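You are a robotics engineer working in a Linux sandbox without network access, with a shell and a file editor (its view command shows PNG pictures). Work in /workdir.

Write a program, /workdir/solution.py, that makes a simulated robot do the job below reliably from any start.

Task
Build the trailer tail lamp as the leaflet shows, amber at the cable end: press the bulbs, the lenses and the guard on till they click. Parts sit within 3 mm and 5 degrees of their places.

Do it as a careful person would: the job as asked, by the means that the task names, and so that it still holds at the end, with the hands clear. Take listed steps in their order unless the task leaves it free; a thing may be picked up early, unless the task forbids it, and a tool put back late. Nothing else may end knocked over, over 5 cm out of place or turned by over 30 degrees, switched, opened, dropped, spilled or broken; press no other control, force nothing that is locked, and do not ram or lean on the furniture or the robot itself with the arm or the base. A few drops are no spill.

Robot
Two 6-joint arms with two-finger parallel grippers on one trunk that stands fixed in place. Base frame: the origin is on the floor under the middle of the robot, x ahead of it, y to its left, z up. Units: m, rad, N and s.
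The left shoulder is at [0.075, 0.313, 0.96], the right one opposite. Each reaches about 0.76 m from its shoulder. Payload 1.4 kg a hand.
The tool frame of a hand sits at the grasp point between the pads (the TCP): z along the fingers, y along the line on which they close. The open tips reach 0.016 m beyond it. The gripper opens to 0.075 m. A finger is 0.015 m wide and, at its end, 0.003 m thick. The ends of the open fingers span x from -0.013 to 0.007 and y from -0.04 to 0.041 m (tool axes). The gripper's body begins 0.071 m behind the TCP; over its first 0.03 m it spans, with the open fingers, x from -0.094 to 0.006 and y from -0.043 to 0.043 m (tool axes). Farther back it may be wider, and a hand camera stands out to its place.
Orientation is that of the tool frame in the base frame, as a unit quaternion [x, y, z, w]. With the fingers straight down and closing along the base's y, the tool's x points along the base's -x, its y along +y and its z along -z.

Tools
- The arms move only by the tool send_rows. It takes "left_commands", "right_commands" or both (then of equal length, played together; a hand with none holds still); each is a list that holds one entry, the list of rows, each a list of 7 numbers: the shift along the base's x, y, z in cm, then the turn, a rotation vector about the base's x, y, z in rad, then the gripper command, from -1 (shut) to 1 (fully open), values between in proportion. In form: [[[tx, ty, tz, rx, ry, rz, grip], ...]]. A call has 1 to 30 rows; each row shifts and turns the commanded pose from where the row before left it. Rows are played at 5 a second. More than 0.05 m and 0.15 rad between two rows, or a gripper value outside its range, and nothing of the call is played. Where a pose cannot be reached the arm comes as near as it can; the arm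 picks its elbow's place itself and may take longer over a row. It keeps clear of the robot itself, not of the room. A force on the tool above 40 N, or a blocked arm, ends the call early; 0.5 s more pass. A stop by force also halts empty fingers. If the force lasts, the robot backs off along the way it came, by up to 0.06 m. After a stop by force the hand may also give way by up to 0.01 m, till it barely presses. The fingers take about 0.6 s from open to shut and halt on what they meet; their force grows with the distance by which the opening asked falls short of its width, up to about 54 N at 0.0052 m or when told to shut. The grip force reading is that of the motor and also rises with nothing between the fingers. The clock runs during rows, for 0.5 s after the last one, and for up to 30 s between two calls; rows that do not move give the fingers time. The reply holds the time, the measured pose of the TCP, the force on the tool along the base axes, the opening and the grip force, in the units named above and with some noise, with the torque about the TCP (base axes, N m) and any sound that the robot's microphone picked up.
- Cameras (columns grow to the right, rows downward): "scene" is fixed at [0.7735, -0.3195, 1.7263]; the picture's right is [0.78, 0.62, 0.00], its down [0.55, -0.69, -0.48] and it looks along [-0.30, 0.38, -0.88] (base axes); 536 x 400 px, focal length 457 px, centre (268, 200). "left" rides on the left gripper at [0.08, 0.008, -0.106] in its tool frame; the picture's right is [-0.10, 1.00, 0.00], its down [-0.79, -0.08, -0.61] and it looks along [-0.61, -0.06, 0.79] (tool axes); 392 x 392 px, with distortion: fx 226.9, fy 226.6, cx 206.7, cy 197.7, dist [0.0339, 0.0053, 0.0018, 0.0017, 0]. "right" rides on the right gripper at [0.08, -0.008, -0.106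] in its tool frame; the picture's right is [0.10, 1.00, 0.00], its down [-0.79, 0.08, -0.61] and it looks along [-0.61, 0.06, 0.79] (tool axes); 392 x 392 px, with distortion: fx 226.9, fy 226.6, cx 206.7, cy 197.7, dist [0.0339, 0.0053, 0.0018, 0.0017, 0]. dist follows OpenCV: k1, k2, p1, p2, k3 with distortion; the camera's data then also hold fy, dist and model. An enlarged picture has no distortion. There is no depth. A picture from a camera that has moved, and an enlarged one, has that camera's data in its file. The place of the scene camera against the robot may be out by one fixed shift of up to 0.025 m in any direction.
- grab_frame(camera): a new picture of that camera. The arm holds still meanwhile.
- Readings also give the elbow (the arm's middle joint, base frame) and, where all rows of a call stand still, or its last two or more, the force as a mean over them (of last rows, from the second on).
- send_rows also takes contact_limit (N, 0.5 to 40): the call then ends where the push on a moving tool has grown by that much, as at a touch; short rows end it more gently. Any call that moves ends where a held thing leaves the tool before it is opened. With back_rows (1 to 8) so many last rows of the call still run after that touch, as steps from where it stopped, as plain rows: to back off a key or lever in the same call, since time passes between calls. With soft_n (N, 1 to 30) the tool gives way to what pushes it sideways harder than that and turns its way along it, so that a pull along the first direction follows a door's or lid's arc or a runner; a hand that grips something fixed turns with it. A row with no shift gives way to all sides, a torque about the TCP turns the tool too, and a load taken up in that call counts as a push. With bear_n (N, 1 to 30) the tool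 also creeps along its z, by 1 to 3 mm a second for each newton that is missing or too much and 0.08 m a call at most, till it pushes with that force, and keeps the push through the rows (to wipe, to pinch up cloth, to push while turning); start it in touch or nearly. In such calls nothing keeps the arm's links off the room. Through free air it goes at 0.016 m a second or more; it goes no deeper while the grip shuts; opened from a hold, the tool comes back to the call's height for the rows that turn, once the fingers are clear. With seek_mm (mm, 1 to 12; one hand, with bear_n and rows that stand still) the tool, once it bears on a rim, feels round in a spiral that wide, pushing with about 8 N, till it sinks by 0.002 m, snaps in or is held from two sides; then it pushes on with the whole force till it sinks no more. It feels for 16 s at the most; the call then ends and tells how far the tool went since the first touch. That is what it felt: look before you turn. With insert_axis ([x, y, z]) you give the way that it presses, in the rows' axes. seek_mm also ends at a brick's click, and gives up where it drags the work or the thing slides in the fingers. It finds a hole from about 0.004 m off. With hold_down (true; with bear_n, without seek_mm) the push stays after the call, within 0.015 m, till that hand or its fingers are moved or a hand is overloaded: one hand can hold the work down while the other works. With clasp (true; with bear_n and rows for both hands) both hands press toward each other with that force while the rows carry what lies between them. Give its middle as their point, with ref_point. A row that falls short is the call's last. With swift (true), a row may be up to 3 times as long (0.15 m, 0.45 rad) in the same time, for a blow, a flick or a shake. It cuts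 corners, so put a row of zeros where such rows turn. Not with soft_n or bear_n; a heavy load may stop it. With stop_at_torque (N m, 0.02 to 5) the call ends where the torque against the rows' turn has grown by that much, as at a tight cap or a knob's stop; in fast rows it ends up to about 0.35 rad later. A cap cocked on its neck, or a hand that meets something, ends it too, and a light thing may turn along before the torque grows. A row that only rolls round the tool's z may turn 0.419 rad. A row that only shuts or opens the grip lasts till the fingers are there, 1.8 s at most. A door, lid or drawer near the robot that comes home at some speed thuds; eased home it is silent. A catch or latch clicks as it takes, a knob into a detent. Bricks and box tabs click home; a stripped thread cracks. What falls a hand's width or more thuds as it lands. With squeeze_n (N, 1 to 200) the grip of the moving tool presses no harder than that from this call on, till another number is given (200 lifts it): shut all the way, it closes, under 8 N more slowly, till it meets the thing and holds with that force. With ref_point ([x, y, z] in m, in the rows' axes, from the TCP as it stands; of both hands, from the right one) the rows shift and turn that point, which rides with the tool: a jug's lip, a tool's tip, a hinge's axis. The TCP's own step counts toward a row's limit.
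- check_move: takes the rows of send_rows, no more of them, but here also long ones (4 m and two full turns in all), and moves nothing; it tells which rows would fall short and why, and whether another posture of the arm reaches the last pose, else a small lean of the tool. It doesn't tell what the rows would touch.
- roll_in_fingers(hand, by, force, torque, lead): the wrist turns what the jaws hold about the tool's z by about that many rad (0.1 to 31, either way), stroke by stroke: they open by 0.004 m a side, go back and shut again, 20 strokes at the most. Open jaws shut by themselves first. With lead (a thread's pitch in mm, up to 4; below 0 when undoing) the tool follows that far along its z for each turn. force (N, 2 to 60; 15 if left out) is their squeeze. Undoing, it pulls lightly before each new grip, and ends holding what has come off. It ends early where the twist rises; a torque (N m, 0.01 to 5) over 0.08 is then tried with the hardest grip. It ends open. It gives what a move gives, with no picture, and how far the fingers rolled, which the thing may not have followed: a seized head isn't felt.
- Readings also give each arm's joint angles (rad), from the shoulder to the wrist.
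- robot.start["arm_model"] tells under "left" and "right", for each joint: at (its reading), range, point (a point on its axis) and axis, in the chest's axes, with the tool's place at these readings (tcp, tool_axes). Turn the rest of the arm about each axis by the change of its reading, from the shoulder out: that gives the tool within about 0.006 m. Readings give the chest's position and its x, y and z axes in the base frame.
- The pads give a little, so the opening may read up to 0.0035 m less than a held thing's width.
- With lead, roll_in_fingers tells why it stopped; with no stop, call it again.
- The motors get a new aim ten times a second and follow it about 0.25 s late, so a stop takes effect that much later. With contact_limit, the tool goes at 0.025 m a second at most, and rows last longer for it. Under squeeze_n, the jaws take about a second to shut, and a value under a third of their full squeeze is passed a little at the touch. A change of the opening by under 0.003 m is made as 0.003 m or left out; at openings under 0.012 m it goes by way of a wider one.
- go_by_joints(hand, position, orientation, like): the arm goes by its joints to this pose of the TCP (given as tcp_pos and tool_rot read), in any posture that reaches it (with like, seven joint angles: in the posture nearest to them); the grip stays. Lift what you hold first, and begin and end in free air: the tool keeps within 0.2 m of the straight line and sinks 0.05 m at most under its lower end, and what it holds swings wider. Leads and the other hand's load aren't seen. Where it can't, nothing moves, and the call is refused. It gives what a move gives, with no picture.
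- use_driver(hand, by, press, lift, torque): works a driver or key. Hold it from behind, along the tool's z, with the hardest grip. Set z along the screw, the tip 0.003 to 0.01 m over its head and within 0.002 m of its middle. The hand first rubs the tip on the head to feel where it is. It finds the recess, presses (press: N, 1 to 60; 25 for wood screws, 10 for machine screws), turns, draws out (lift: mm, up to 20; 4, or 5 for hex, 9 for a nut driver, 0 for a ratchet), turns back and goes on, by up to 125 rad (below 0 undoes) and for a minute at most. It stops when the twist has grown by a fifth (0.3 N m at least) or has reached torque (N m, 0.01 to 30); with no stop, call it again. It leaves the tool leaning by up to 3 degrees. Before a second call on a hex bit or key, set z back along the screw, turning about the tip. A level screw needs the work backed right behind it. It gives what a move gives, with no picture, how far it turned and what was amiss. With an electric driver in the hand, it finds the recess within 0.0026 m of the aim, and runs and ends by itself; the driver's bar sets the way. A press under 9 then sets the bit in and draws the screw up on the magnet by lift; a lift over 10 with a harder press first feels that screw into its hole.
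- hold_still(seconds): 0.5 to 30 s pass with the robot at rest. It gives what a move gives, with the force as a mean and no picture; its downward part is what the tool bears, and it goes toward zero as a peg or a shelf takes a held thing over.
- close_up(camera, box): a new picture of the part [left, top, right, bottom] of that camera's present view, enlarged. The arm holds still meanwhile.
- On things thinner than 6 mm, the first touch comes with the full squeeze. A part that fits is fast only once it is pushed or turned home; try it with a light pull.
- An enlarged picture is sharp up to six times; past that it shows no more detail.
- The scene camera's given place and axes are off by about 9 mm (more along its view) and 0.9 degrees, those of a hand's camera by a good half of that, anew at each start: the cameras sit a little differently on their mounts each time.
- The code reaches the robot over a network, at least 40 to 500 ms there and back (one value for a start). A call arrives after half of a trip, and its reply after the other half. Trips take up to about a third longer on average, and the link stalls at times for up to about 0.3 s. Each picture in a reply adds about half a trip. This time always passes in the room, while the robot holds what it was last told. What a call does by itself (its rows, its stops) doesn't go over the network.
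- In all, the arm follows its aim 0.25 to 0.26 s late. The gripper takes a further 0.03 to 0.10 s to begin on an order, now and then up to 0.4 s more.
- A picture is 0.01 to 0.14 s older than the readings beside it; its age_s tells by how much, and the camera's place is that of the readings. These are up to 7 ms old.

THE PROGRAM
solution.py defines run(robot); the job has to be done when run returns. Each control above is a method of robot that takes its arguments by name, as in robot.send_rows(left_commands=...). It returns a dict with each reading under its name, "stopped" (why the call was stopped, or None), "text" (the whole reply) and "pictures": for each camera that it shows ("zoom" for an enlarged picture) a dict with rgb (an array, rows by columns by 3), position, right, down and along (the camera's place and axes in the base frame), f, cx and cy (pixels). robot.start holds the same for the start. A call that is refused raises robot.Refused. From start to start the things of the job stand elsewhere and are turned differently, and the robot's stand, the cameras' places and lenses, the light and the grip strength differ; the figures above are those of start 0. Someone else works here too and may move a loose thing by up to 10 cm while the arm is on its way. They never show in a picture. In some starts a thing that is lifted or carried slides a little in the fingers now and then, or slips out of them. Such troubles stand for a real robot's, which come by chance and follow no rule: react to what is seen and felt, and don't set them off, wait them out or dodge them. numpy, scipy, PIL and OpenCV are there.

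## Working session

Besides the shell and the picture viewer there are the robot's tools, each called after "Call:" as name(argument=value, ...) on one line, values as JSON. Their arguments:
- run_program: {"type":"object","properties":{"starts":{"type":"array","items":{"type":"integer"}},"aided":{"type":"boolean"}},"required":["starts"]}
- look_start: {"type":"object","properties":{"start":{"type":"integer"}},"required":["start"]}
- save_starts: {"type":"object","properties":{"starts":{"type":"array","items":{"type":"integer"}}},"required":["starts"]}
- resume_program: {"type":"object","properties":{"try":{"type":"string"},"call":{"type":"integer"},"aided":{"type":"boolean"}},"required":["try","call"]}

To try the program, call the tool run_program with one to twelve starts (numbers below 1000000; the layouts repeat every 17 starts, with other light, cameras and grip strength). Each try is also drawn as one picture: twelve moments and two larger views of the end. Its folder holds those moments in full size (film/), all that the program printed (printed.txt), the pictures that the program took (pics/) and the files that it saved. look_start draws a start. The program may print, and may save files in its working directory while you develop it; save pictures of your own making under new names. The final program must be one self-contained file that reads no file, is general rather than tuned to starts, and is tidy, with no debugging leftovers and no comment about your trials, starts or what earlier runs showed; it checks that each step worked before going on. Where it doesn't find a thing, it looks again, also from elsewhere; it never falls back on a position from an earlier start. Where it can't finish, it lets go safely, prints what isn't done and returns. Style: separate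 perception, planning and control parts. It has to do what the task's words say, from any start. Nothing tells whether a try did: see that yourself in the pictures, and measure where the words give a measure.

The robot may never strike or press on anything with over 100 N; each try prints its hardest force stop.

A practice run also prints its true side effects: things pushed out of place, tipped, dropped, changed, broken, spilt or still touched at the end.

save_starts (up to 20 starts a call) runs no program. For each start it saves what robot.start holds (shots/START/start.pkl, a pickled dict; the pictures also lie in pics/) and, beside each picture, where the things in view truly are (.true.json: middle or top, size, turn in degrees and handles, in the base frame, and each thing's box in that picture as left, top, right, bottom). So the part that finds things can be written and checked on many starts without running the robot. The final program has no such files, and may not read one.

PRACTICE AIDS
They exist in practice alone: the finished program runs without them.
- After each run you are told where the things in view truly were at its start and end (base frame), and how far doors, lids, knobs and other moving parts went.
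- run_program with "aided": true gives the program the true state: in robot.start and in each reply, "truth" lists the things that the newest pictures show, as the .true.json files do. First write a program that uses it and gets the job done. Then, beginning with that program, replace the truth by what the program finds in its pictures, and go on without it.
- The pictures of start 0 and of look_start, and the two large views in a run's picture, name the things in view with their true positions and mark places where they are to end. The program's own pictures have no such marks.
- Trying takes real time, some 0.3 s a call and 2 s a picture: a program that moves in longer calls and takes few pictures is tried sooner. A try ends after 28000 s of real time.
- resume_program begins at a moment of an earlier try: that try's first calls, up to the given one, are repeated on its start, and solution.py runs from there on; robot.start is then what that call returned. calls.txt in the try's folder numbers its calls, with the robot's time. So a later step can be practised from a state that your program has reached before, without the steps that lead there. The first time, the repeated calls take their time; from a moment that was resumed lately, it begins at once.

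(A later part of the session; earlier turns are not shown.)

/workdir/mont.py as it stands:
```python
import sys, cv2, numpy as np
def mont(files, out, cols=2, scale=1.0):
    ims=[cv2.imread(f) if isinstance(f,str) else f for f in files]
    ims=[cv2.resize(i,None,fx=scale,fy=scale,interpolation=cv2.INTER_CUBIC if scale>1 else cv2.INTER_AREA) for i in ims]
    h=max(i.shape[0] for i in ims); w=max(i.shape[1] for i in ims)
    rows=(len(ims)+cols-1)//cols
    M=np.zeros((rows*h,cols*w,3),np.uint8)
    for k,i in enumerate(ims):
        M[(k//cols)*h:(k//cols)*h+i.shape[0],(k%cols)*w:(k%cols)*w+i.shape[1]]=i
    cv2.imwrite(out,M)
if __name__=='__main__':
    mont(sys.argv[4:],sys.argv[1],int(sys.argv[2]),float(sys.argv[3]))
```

View /workdir/v/a.png

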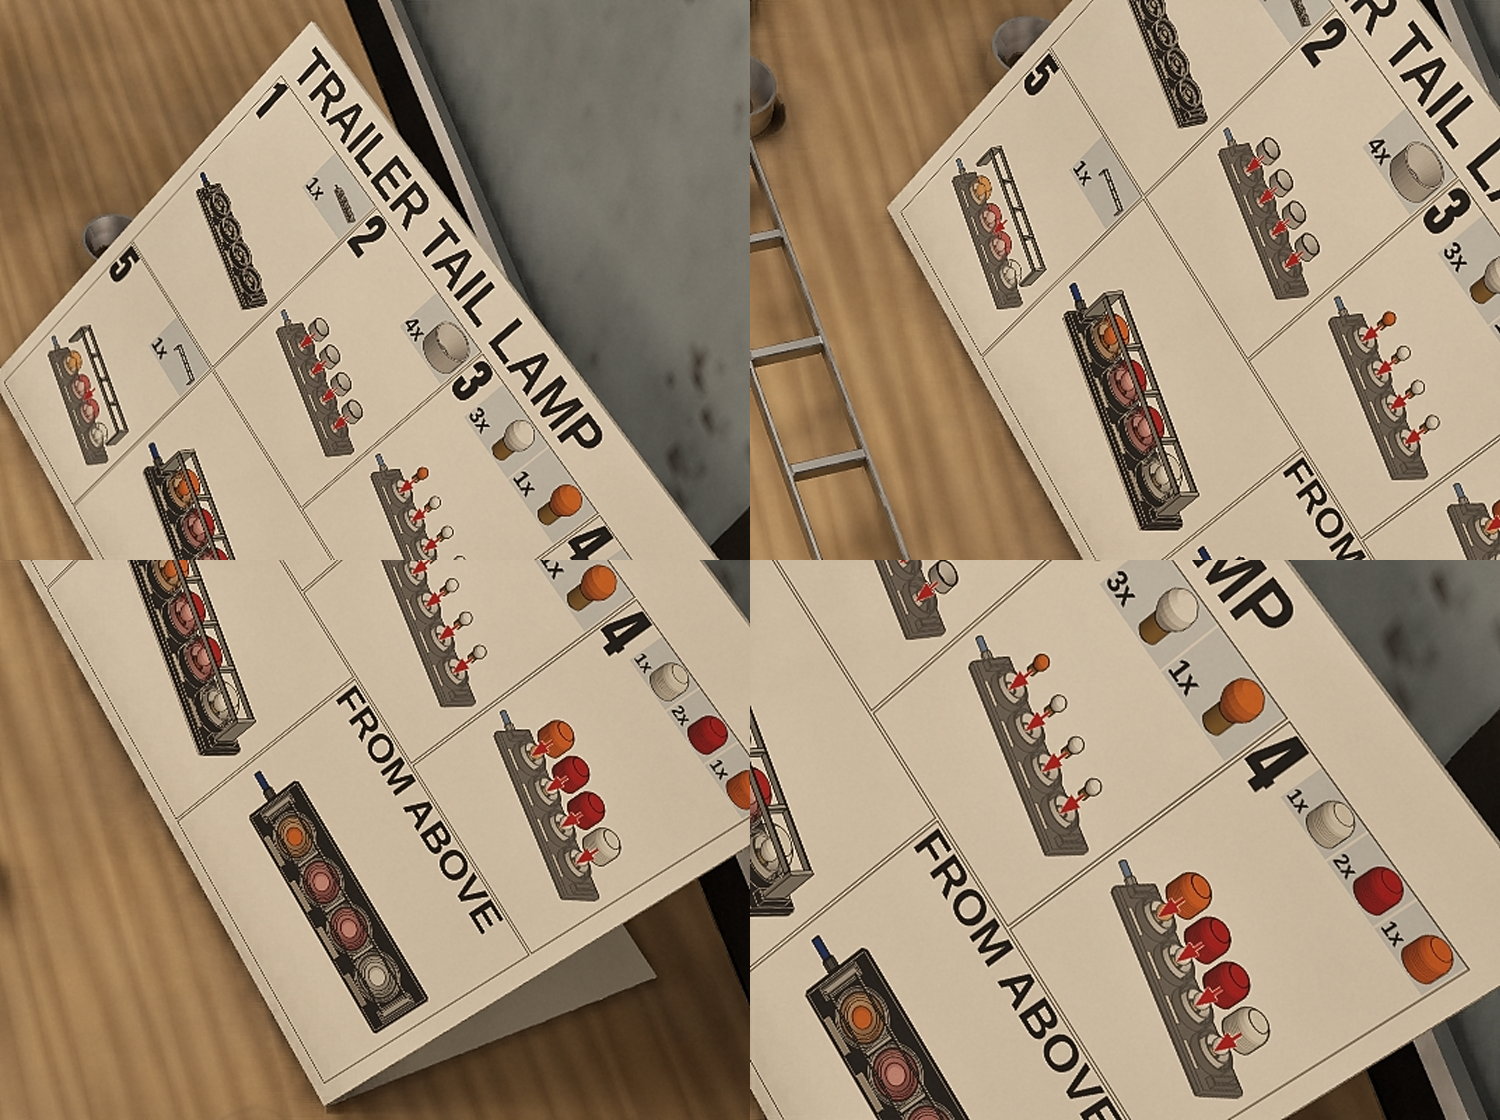

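View /workdir/v/b.png

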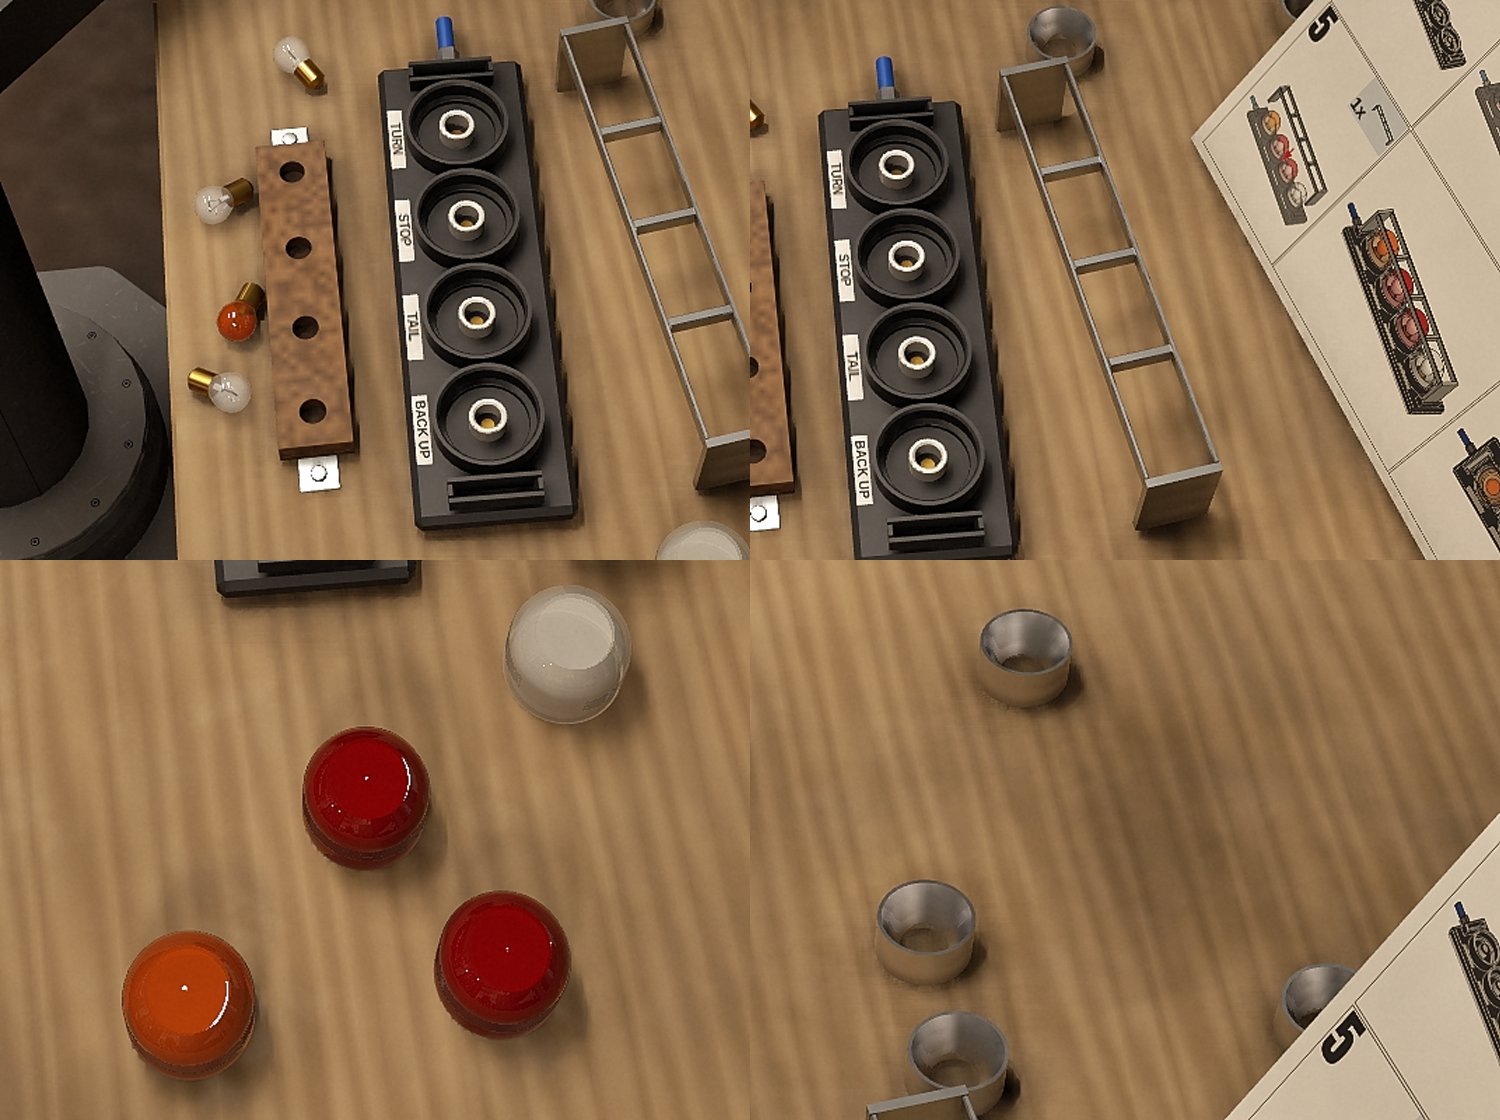

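View /workdir/v/c.png

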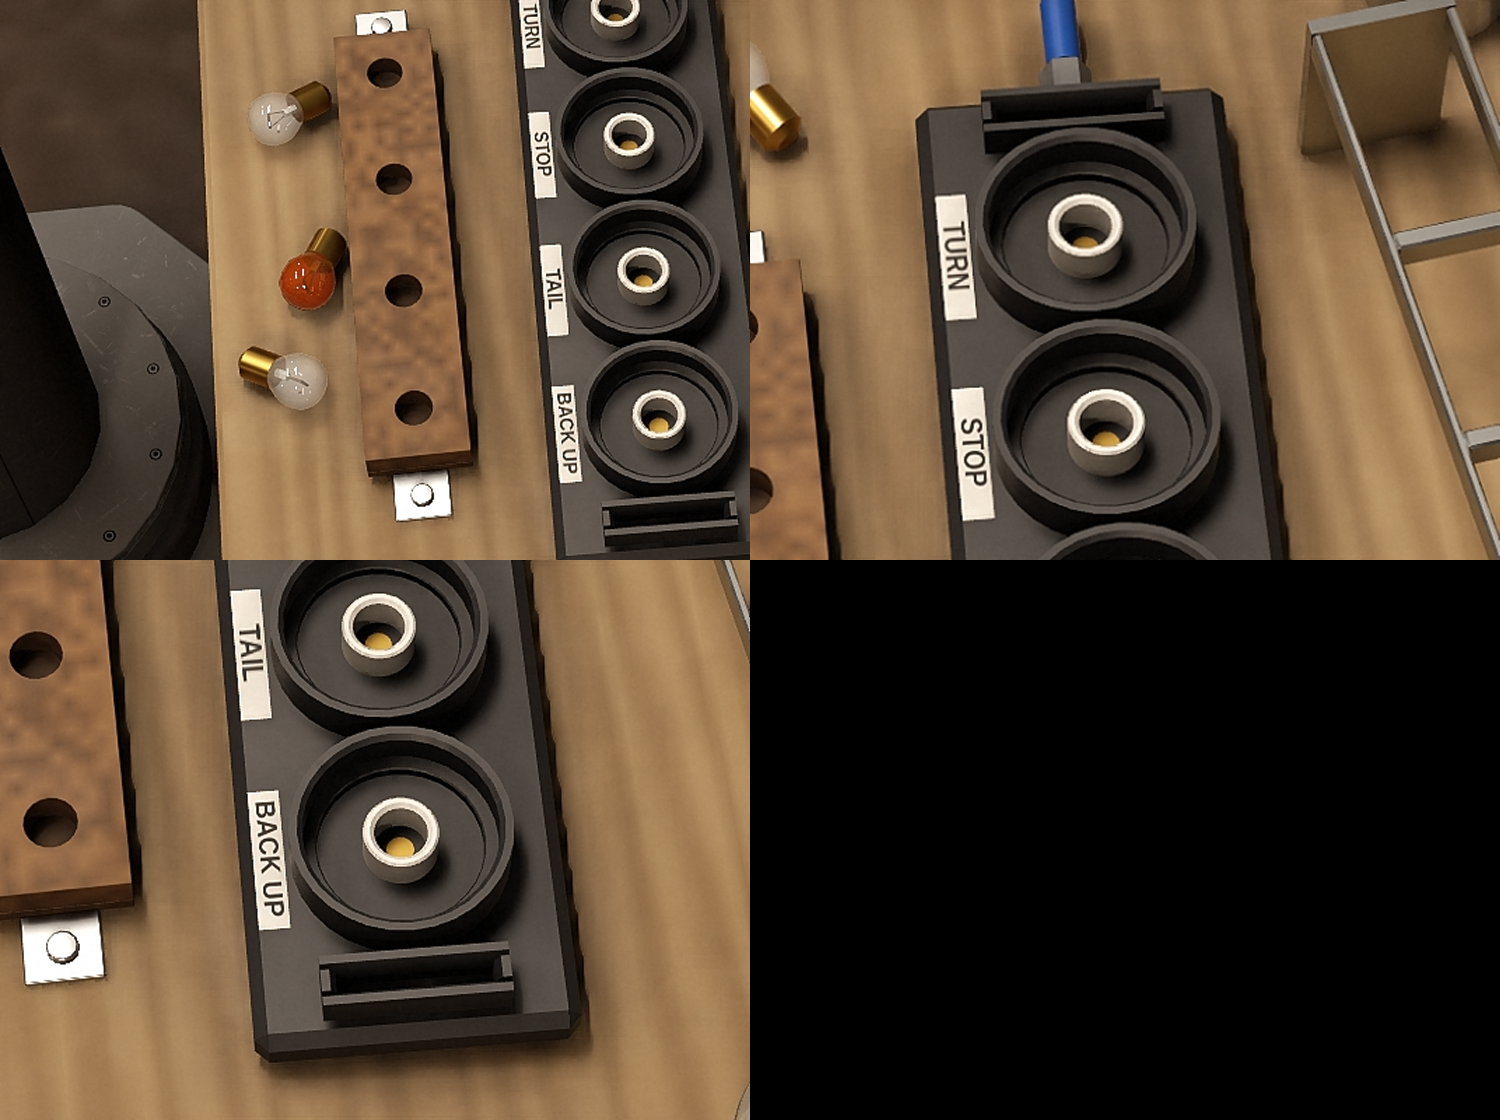

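```bash
cd /workdir; python3 mont.py v/a.png 3 1.0 shots/{0,1,2,3,4,5,6,7,8}/pics/000_scene.png;  python3 mont.py v/b.png 3 1.0 shots/{9,10,11,12,13,14,15,16}/pics/000_scene.png; python3 - <<'EOF'
import json,pickle,numpy as np
for s in range(17):
    t=json.load(open(f'shots/{s}/pics/000_scene.true.json'))['things']
    st=pickle.load(open(f'shots/{s}/start.pkl','rb'))
    p=st['pictures']['scene']
    print(s,len(t),'cam',p['position'],p['along'],p['f'],p['rgb'].shape,'chest',st['chest position'], 'L',st['left_tcp_pos'],'R',st['right_tcp_pos'])
    for x in t:
        print('    ',x['name'],x['centre'],x['size'],x['yaw'],x['tilt'],x['foot_top_z'][0]) if s in (1,2) or x['name'] in ('tail lamp housing','stone guard') else None
EOF
```

```text
0 14 cam [ 0.7735 -0.3195  1.7263] [-0.2989  0.3763 -0.877 ] 457.0 (400, 536, 3) chest [0.0001, -0.0001, 0.96] L [0.2325, 0.4914, 1.0159] R [0.2846, -0.426, 0.9584]
     tail lamp housing [0.447, 0.146, 0.757] [0.36, 0.094, 0.034] -47.0 0 0.74
     stone guard [0.542, 0.213, 0.771] [0.297, 0.044, 0.062] 143.0 0 0.74
1 16 cam [ 0.0648 -0.9044  1.4532] [ 0.2884  0.6296 -0.7214] 527.7 (400, 536, 3) chest [0.0001, 0.0001, 0.96] L [0.3164, 0.3477, 0.957] R [0.3169, -0.4319, 0.9606]
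     tail lamp housing [0.38, -0.26, 0.757] [0.36, 0.094, 0.034] -90.0 0 0.74
     reflector [0.611, -0.034, 0.751] [0.046, 0.046, 0.022] -84.0 0 0.74
     reflector [0.495, 0.183, 0.751] [0.046, 0.046, 0.022] 17.0 0 0.74
     reflector [0.385, 0.023, 0.751] [0.046, 0.046, 0.022] -139.0 0 0.74
     reflector [0.546, 0.043, 0.751] [0.046, 0.046, 0.022] -126.0 0 0.74
     amber bulb [0.221, -0.308, 0.75] [0.024, 0.024, 0.04] 55.0 79 0.732
     amber lens [0.269, -0.526, 0.763] [0.056, 0.056, 0.046] 44.0 0 0.74
     clear bulb [0.292, -0.164, 0.75] [0.024, 0.024, 0.04] -170.0 79 0.732
     red lens [0.394, -0.639, 0.763] [0.056, 0.056, 0.046] 19.0 0 0.74
     clear bulb [0.252, -0.443, 0.75] [0.024, 0.024, 0.04] -70.0 79 0.732
     red lens [0.405, -0.537, 0.763] [0.056, 0.056, 0.046] 84.0 0 0.74
     clear bulb [0.199, -0.215, 0.75] [0.024, 0.024, 0.04] 89.0 79 0.732
     white lens [0.533, -0.516, 0.763] [0.056, 0.056, 0.046] -148.0 0 0.74
     stone guard [0.501, -0.304, 0.771] [0.297, 0.044, 0.062] 94.0 0 0.74
     end cover [0.385, 0.655, 0.755] [0.06, 0.099, 0.03] -90.0 0 0.74
     leaflet [0.729, -0.353, 0.873] [0.42, 0.193, 0.265] -95.0 0 0.74
2 14 cam [ 0.7832 -0.7496  1.3909] [-0.3211  0.731  -0.6021] 432.5 (400, 536, 3) chest [0.0001, 0.0, 0.9601] L [0.2989, 0.1466, 1.0236] R [0.3099, -0.1218, 0.9609]
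     tail lamp housing [0.462, 0.031, 0.757] [0.36, 0.094, 0.034] -39.0 0 0.74
     reflector [0.498, 0.252, 0.751] [0.046, 0.046, 0.022] -170.0 0 0.74
     reflector [0.27, 0.227, 0.751] [0.046, 0.046, 0.022] 33.0 0 0.74
     reflector [0.403, 0.344, 0.751] [0.046, 0.046, 0.022] 153.0 0 0.74
     reflector [0.205, 0.407, 0.751] [0.046, 0.046, 0.022] 121.0 0 0.74
     amber bulb [0.346, -0.14, 0.75] [0.024, 0.024, 0.04] -71.0 79 0.732
     amber lens [0.665, -0.34, 0.763] [0.056, 0.056, 0.046] 102.0 0 0.74
     clear bulb [0.244, -0.031, 0.75] [0.024, 0.024, 0.04] -76.0 79 0.732
     red lens [0.792, -0.136, 0.763] [0.056, 0.056, 0.046] 136.0 0 0.74
     clear bulb [0.512, -0.184, 0.75] [0.024, 0.024, 0.04] 163.0 79 0.732
     red lens [0.639, -0.14, 0.763] [0.056, 0.056, 0.046] -73.0 0 0.74
     clear bulb [0.405, -0.033, 0.75] [0.024, 0.024, 0.04] 37.0 79 0.73
     white lens [0.701, 0.052, 0.763] [0.056, 0.056, 0.046] -4.0 0 0.74
     stone guard [0.545, 0.098, 0.771] [0.297, 0.044, 0.062] -45.0 0 0.74
3 14 cam [ 0.1396 -1.102   1.4006] [ 0.2895  0.7819 -0.552 ] 534.9 (400, 536, 3) chest [0.0002, 0.0001, 0.9599] L [0.2684, -0.0418, 0.9629] R [0.2569, -0.3899, 0.9597]
     tail lamp housing [0.437, -0.334, 0.757] [0.36, 0.094, 0.034] -89.0 0 0.74
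     stone guard [0.54, -0.386, 0.771] [0.297, 0.044, 0.062] -88.0 0 0.74
4 15 cam [-0.3089  0.9355  2.0541] [ 0.3519 -0.647  -0.6764] 549.5 (400, 536, 3) chest [0.0002, -0.0, 0.96] L [0.3154, 0.3467, 0.9587] R [0.2692, -0.4077, 0.9595]
     tail lamp housing [0.384, -0.282, 0.757] [0.36, 0.094, 0.034] -84.0 0 0.74
     stone guard [0.516, -0.194, 0.771] [0.297, 0.044, 0.062] -80.0 0 0.74
5 14 cam [-1.2000e-03  4.7660e-01  1.8463e+00] [ 0.2911 -0.5659 -0.7714] 549.5 (400, 536, 3) chest [-0.0001, -0.0, 0.96] L [0.2719, -0.0024, 0.9635] R [0.2874, -0.3884, 0.9603]
     tail lamp housing [0.43, -0.26, 0.757] [0.36, 0.094, 0.034] -90.0 0 0.74
     stone guard [0.577, -0.206, 0.771] [0.297, 0.044, 0.062] -112.0 0 0.74
6 14 cam [ 0.2424 -0.8286  1.6132] [ 0.1684  0.5677 -0.8058] 389.8 (400, 536, 3) chest [-0.0001, 0.0, 0.9599] L [0.2693, -0.0389, 0.9629] R [0.1875, -0.625, 0.9614]
     tail lamp housing [0.453, -0.281, 0.757] [0.36, 0.094, 0.034] -90.0 0 0.74
     stone guard [0.581, -0.282, 0.771] [0.297, 0.044, 0.062] 105.0 0 0.74
7 15 cam [-0.0853  0.4233  1.824 ] [ 0.3805 -0.5556 -0.7393] 549.5 (400, 536, 3) chest [-0.0, 0.0001, 0.96] L [0.2695, -0.0397, 0.9635] R [0.3447, -0.4018, 0.9598]
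     tail lamp housing [0.38, -0.26, 0.757] [0.36, 0.094, 0.034] -90.0 0 0.74
     stone guard [0.52, -0.316, 0.771] [0.297, 0.044, 0.062] 80.0 0 0.74
8 14 cam [-0.1887 -0.6389  2.2577] [ 0.3779  0.4605 -0.8032] 549.5 (400, 536, 3) chest [0.0002, -0.0, 0.9601] L [0.284, 0.2727, 1.0017] R [0.2677, -0.0596, 0.9605]
     tail lamp housing [0.38, 0.24, 0.757] [0.36, 0.094, 0.034] -90.0 0 0.74
     stone guard [0.493, 0.269, 0.771] [0.297, 0.044, 0.062] 90.0 0 0.74
9 14 cam [0.0629 1.004  1.5678] [ 0.2591 -0.7466 -0.6127] 549.5 (400, 536, 3) chest [0.0001, -0.0001, 0.96] L [0.3538, 0.1726, 0.9602] R [0.3007, -0.1425, 1.0021]
     tail lamp housing [0.446, 0.087, 0.757] [0.36, 0.094, 0.034] -94.0 0 0.74
     stone guard [0.567, 0.097, 0.771] [0.297, 0.044, 0.062] -82.0 0 0.74
10 14 cam [0.077  0.0856 1.655 ] [ 0.3102 -0.3542 -0.8822] 515.7 (400, 536, 3) chest [0.0, 0.0001, 0.9599] L [0.2703, -0.0215, 0.9627] R [0.338, -0.4186, 0.9599]
     tail lamp housing [0.392, -0.243, 0.757] [0.36, 0.094, 0.034] -89.0 0 0.74
     stone guard [0.501, -0.286, 0.771] [0.297, 0.044, 0.062] -87.0 0 0.74
11 14 cam [-0.1129 -0.9054  1.4091] [ 0.4427  0.6307 -0.6374] 507.5 (400, 536, 3) chest [-0.0001, -0.0002, 0.96] L [0.2735, -0.0172, 0.9882] R [0.2861, -0.377, 1.001]
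     tail lamp housing [0.39, -0.287, 0.757] [0.36, 0.094, 0.034] -85.0 0 0.74
     stone guard [0.545, -0.32, 0.771] [0.297, 0.044, 0.062] -104.0 0 0.74
12 15 cam [ 0.6283 -0.4991  1.7164] [-0.2036  0.4422 -0.8735] 423.9 (400, 536, 3) chest [-0.0001, 0.0001, 0.9599] L [0.2705, 0.4517, 0.9601] R [0.3387, -0.2015, 0.9611]
     tail lamp housing [0.389, 0.088, 0.757] [0.36, 0.094, 0.034] -49.0 0 0.74
     stone guard [0.489, 0.143, 0.771] [0.297, 0.044, 0.062] -42.0 0 0.74
13 14 cam [ 0.2657 -0.8835  1.3936] [ 0.1967  0.7394 -0.6439] 424.9 (400, 536, 3) chest [-0.0001, 0.0, 0.9599] L [0.316, 0.3499, 0.9577] R [0.2636, -0.2886, 0.9981]
     tail lamp housing [0.502, -0.165, 0.757] [0.36, 0.094, 0.034] -92.0 0 0.74
     stone guard [0.624, -0.117, 0.771] [0.297, 0.044, 0.062] -95.0 0 0.74
14 14 cam [ 0.7144 -0.6515  1.4383] [-0.2765  0.7197 -0.6368] 463.4 (400, 536, 3) chest [0.0, -0.0, 0.9601] L [0.3029, 0.1389, 0.9605] R [0.3219, -0.0915, 0.9601]
     tail lamp housing [0.458, 0.097, 0.757] [0.36, 0.094, 0.034] -49.0 0 0.74
     stone guard [0.556, 0.181, 0.771] [0.297, 0.044, 0.062] -44.0 0 0.74
15 15 cam [ 0.9361 -0.9403  1.7149] [-0.3426  0.6881 -0.6396] 549.5 (400, 536, 3) chest [-0.0001, 0.0002, 0.96] L [0.3318, 0.2128, 0.9871] R [0.2768, -0.444, 0.9931]
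     tail lamp housing [0.409, 0.072, 0.757] [0.36, 0.094, 0.034] 144.0 0 0.74
     stone guard [0.537, 0.118, 0.771] [0.297, 0.044, 0.062] -48.0 0 0.74
16 15 cam [ 0.7989 -0.9744  1.5506] [-0.2817  0.7873 -0.5485] 549.5 (400, 536, 3) chest [-0.0, 0.0, 0.9599] L [0.3107, 0.1174, 0.9608] R [0.3543, -0.1737, 0.9603]
     tail lamp housing [0.386, 0.069, 0.757] [0.36, 0.094, 0.034] -48.0 0 0.74
     stone guard [0.489, 0.117, 0.771] [0.297, 0.044, 0.062] -50.0 0 0.74
```

View /workdir/v/a.png

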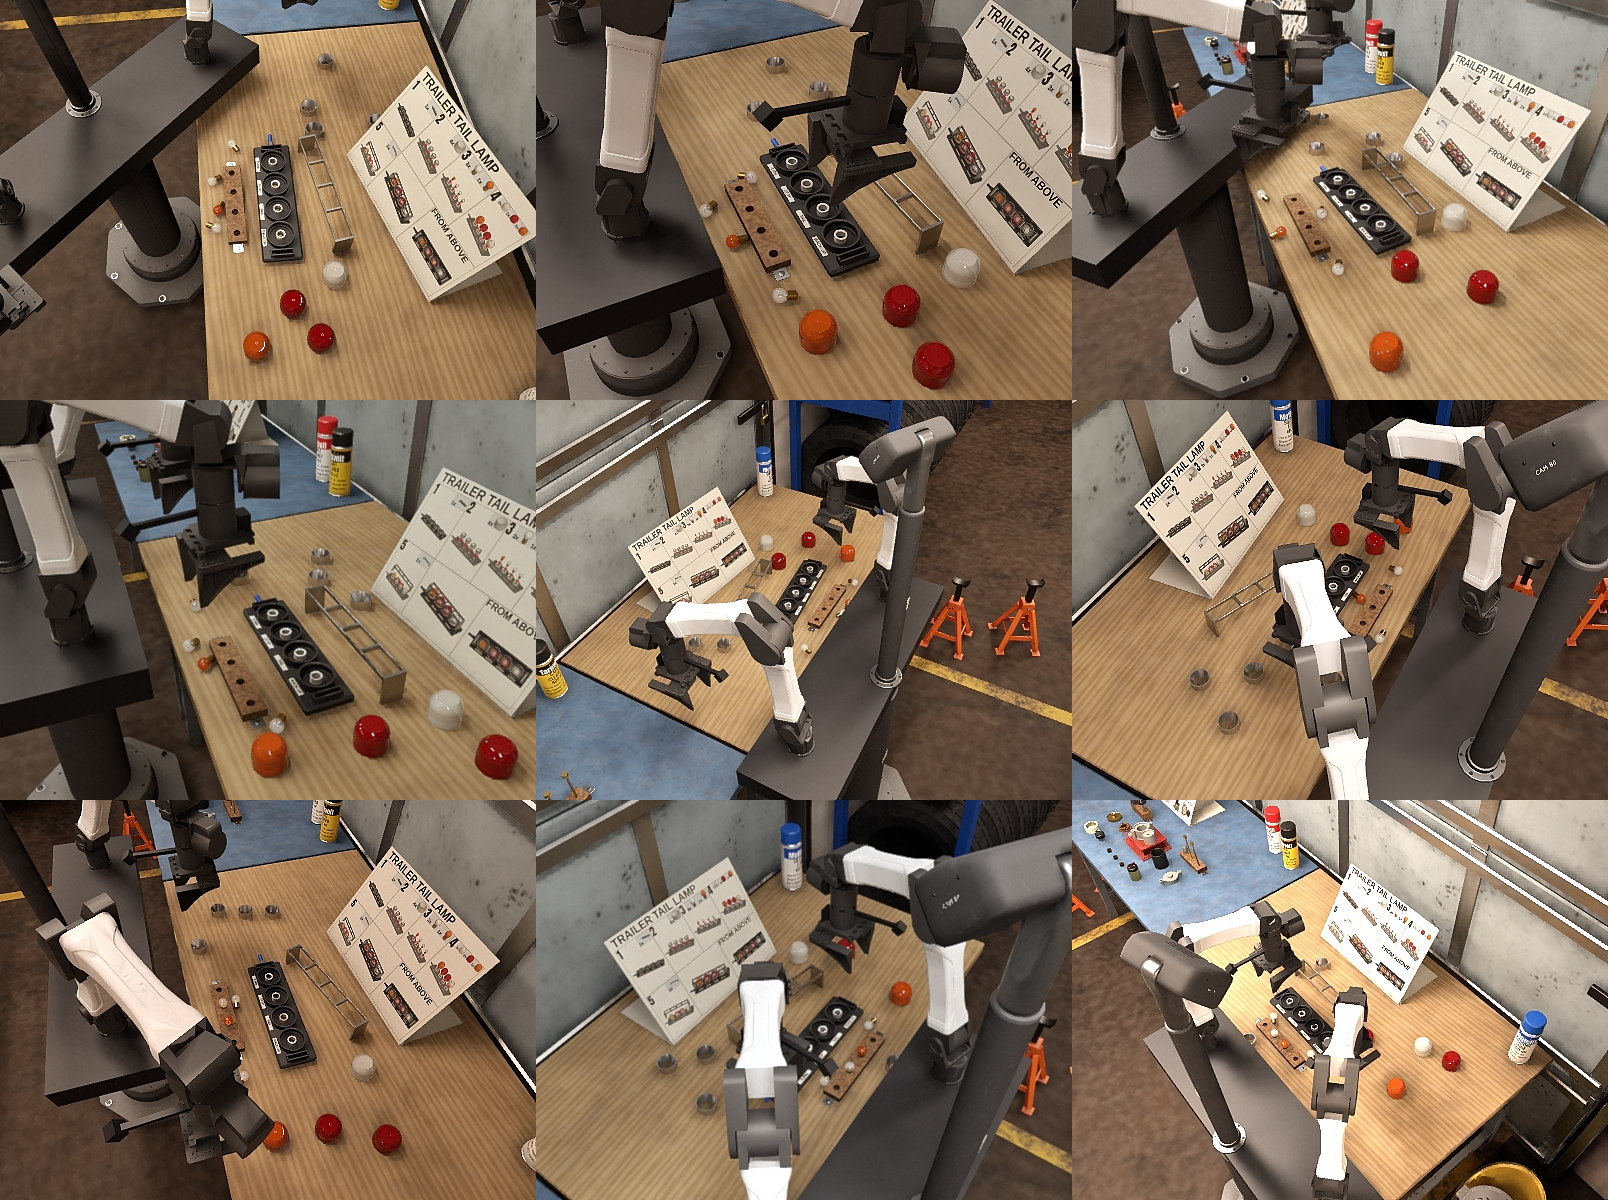

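View /workdir/v/b.png

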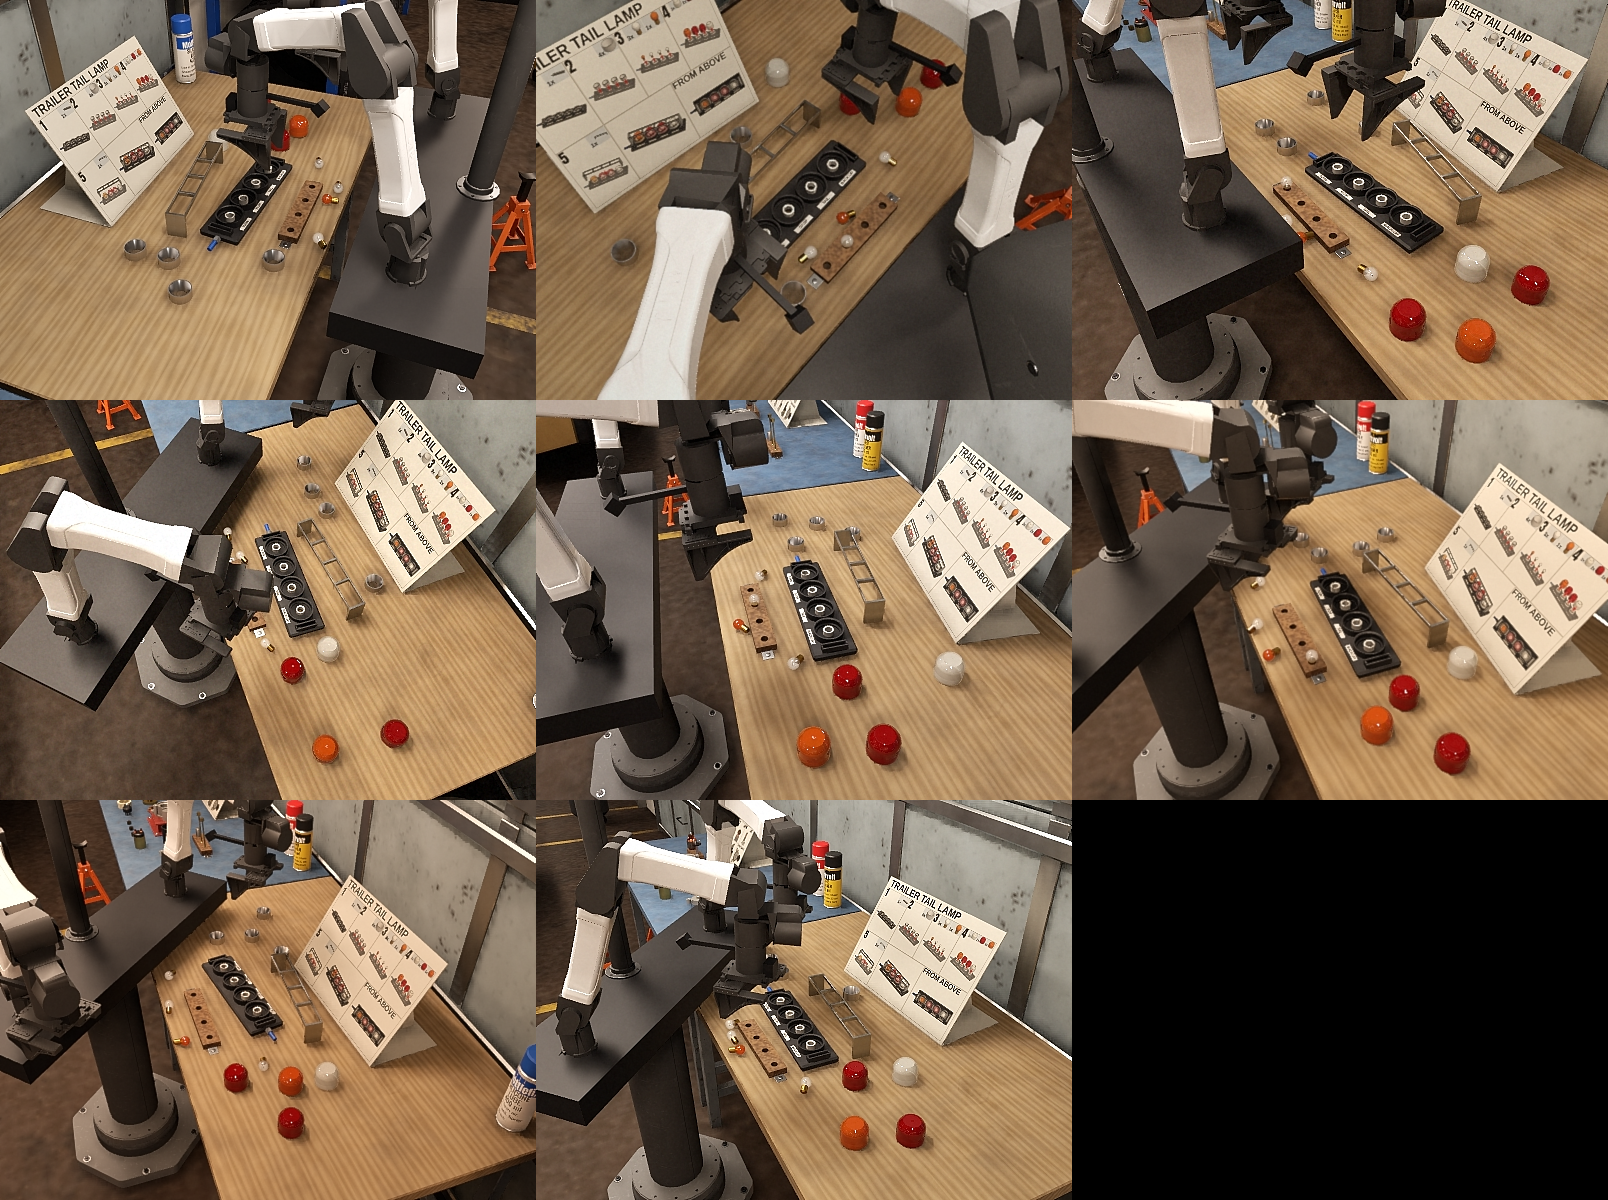

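```bash
cd /workdir; python3 - <<'EOF'
import json,pickle,numpy as np,cv2
from mont import mont
ims=[]
for s in range(17):
    T={}
    for c in ('scene','left','right'):
        for x in json.load(open(f'shots/{s}/pics/000_{c}.true.json'))['things']:
            T[(x['name'],tuple(x['centre']))]=x
    im=np.full((330,530,3),255,np.uint8)
    def px(p): return (int(265-p[1]*330),int(320-p[0]*330))
    for y in (.313,-.313):
        cv2.circle(im,px((.075,y)),4,(0,0,0),-1); cv2.circle(im,px((.06,y)),int(.65*330),(200,200,200),1)
    cv2.putText(im,str(s),(5,20),0,0.7,(0,0,0),2)
    print(s,[ (x['name'][:1],x['centre'],x['yaw'],x['tilt']) for x in T.values() if 'bulb' in x['name']], [(x['name'],x['centre'],x['size'],x['yaw']) for x in T.values() if not any(k in x['name'] for k in ('bulb','lens','refl','guard','housing'))])
    for x in T.values():
        n=x['name'];c=np.array(x['centre'][:2]);a=np.radians(x['yaw'])
        col={'amber':(0,140,255),'red':(0,0,200),'white':(150,150,150),'clear':(200,200,0),'reflector':(255,0,0)}.get(n.split()[0],(0,0,0))
        if 'lens' in n or 'refl' in n or 'bulb' in n:
            cv2.circle(im,px(c),int(x['size'][0]/2*330),col,-1 if x['tilt']<10 else 1)
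        else:
            u=np.array([np.cos(a),np.sin(a)]);v=np.array([-u[1],u[0]])
            P=[px(c+i*u*x['size'][0]/2+j*v*x['size'][1]/2) for i,j in((1,1),(1,-1),(-1,-1),(-1,1))]
            cv2.polylines(im,[np.array(P)],True,col,1)
    ims.append(im)
mont(ims,'v/a.png',3,1)
EOF
```

```text
0 [('a', [0.365, 0.027, 0.75], 163.0, 79), ('c', [0.271, 0.19, 0.75], -65.0, 79), ('c', [0.389, -0.02, 0.75], -113.0, 79), ('c', [0.303, 0.08, 0.75], 131.0, 79)] []
1 [('a', [0.221, -0.308, 0.75], 55.0, 79), ('c', [0.292, -0.164, 0.75], -170.0, 79), ('c', [0.252, -0.443, 0.75], -70.0, 79), ('c', [0.199, -0.215, 0.75], 89.0, 79)] [('end cover', [0.385, 0.655, 0.755], [0.06, 0.099, 0.03], -90.0), ('leaflet', [0.729, -0.353, 0.873], [0.42, 0.193, 0.265], -95.0)]
2 [('a', [0.346, -0.14, 0.75], -71.0, 79), ('c', [0.244, -0.031, 0.75], -76.0, 79), ('c', [0.512, -0.184, 0.75], 163.0, 79), ('c', [0.405, -0.033, 0.75], 37.0, 79)] []
3 [('a', [0.275, -0.327, 0.75], -18.0, 79), ('c', [0.3, -0.134, 0.75], 143.0, 79), ('c', [0.345, -0.517, 0.75], -44.0, 79), ('c', [0.261, -0.264, 0.75], 89.0, 79)] []
4 [('a', [0.205, -0.314, 0.75], 155.0, 79), ('c', [0.237, -0.07, 0.75], 108.0, 79), ('c', [0.238, -0.43, 0.75], -65.0, 79), ('c', [0.206, -0.263, 0.75], 114.0, 79)] [('end cover', [0.385, 0.655, 0.755], [0.06, 0.099, 0.03], -90.0)]
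5 [('a', [0.363, -0.326, 0.751], -26.0, 83), ('c', [0.365, -0.188, 0.75], -16.0, 79), ('c', [0.317, -0.458, 0.75], -63.0, 79), ('c', [0.261, -0.242, 0.75], -143.0, 79)] []
6 [('a', [0.315, -0.308, 0.765], -90.0, 0), ('c', [0.351, -0.243, 0.75], -152.0, 79), ('c', [0.312, -0.46, 0.75], 174.0, 79), ('c', [0.315, -0.252, 0.765], -90.0, 0)] []
7 [('a', [0.265, -0.308, 0.765], -90.0, 0), ('c', [0.3, -0.207, 0.751], -115.0, 78), ('c', [0.299, -0.413, 0.75], -149.0, 79), ('c', [0.265, -0.252, 0.765], -90.0, 0)] [('leaflet', [0.761, -0.293, 0.873], [0.42, 0.193, 0.265], -91.0)]
8 [('a', [0.265, 0.192, 0.765], -90.0, 0), ('c', [0.304, 0.311, 0.75], -66.0, 79), ('c', [0.314, 0.115, 0.75], -8.0, 79), ('c', [0.265, 0.248, 0.765], -90.0, 0)] []
9 [('a', [0.262, 0.012, 0.75], -110.0, 79), ('c', [0.246, 0.159, 0.75], -169.0, 79), ('c', [0.33, -0.13, 0.75], -126.0, 79), ('c', [0.257, -0.046, 0.75], -132.0, 79)] []
10 [('a', [0.305, -0.302, 0.75], -30.0, 79), ('c', [0.308, -0.19, 0.75], 135.0, 79), ('c', [0.325, -0.462, 0.75], 135.0, 79), ('c', [0.265, -0.252, 0.765], -90.0, 0)] []
11 [('a', [0.222, -0.331, 0.751], 62.0, 80), ('c', [0.265, -0.196, 0.765], -90.0, 0), ('c', [0.268, -0.466, 0.75], 154.0, 79), ('c', [0.209, -0.275, 0.75], -130.0, 79)] []
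12 [('a', [0.334, -0.03, 0.765], -45.0, 0), ('c', [0.186, 0.147, 0.75], -108.0, 79), ('c', [0.432, -0.119, 0.75], -73.0, 79), ('c', [0.258, 0.091, 0.75], 33.0, 79)] [('leaflet', [0.611, 0.381, 0.873], [0.42, 0.193, 0.265], -45.0)]
13 [('a', [0.325, -0.207, 0.75], -107.0, 79), ('c', [0.402, -0.034, 0.75], 100.0, 79), ('c', [0.414, -0.338, 0.75], 91.0, 79), ('c', [0.365, -0.152, 0.765], -90.0, 0)] []
14 [('a', [0.357, -0.072, 0.75], 122.0, 79), ('c', [0.215, 0.127, 0.75], -168.0, 79), ('c', [0.445, -0.07, 0.765], -45.0, 0), ('c', [0.285, -0.012, 0.751], -113.0, 77)] []
15 [('a', [0.353, -0.143, 0.75], -101.0, 79), ('c', [0.184, 0.066, 0.75], 146.0, 79), ('c', [0.563, -0.12, 0.75], 170.0, 79), ('c', [0.256, -0.052, 0.75], -113.0, 79)] [('leaflet', [0.694, 0.199, 0.873], [0.42, 0.193, 0.265], -41.0)]
16 [('a', [0.302, -0.078, 0.75], -117.0, 79), ('c', [0.246, 0.016, 0.75], 117.0, 79), ('c', [0.497, -0.143, 0.75], -138.0, 79), ('c', [0.273, -0.038, 0.75], -95.0, 79)] [('leaflet', [0.655, 0.313, 0.873], [0.42, 0.193, 0.265], -40.0)]
```

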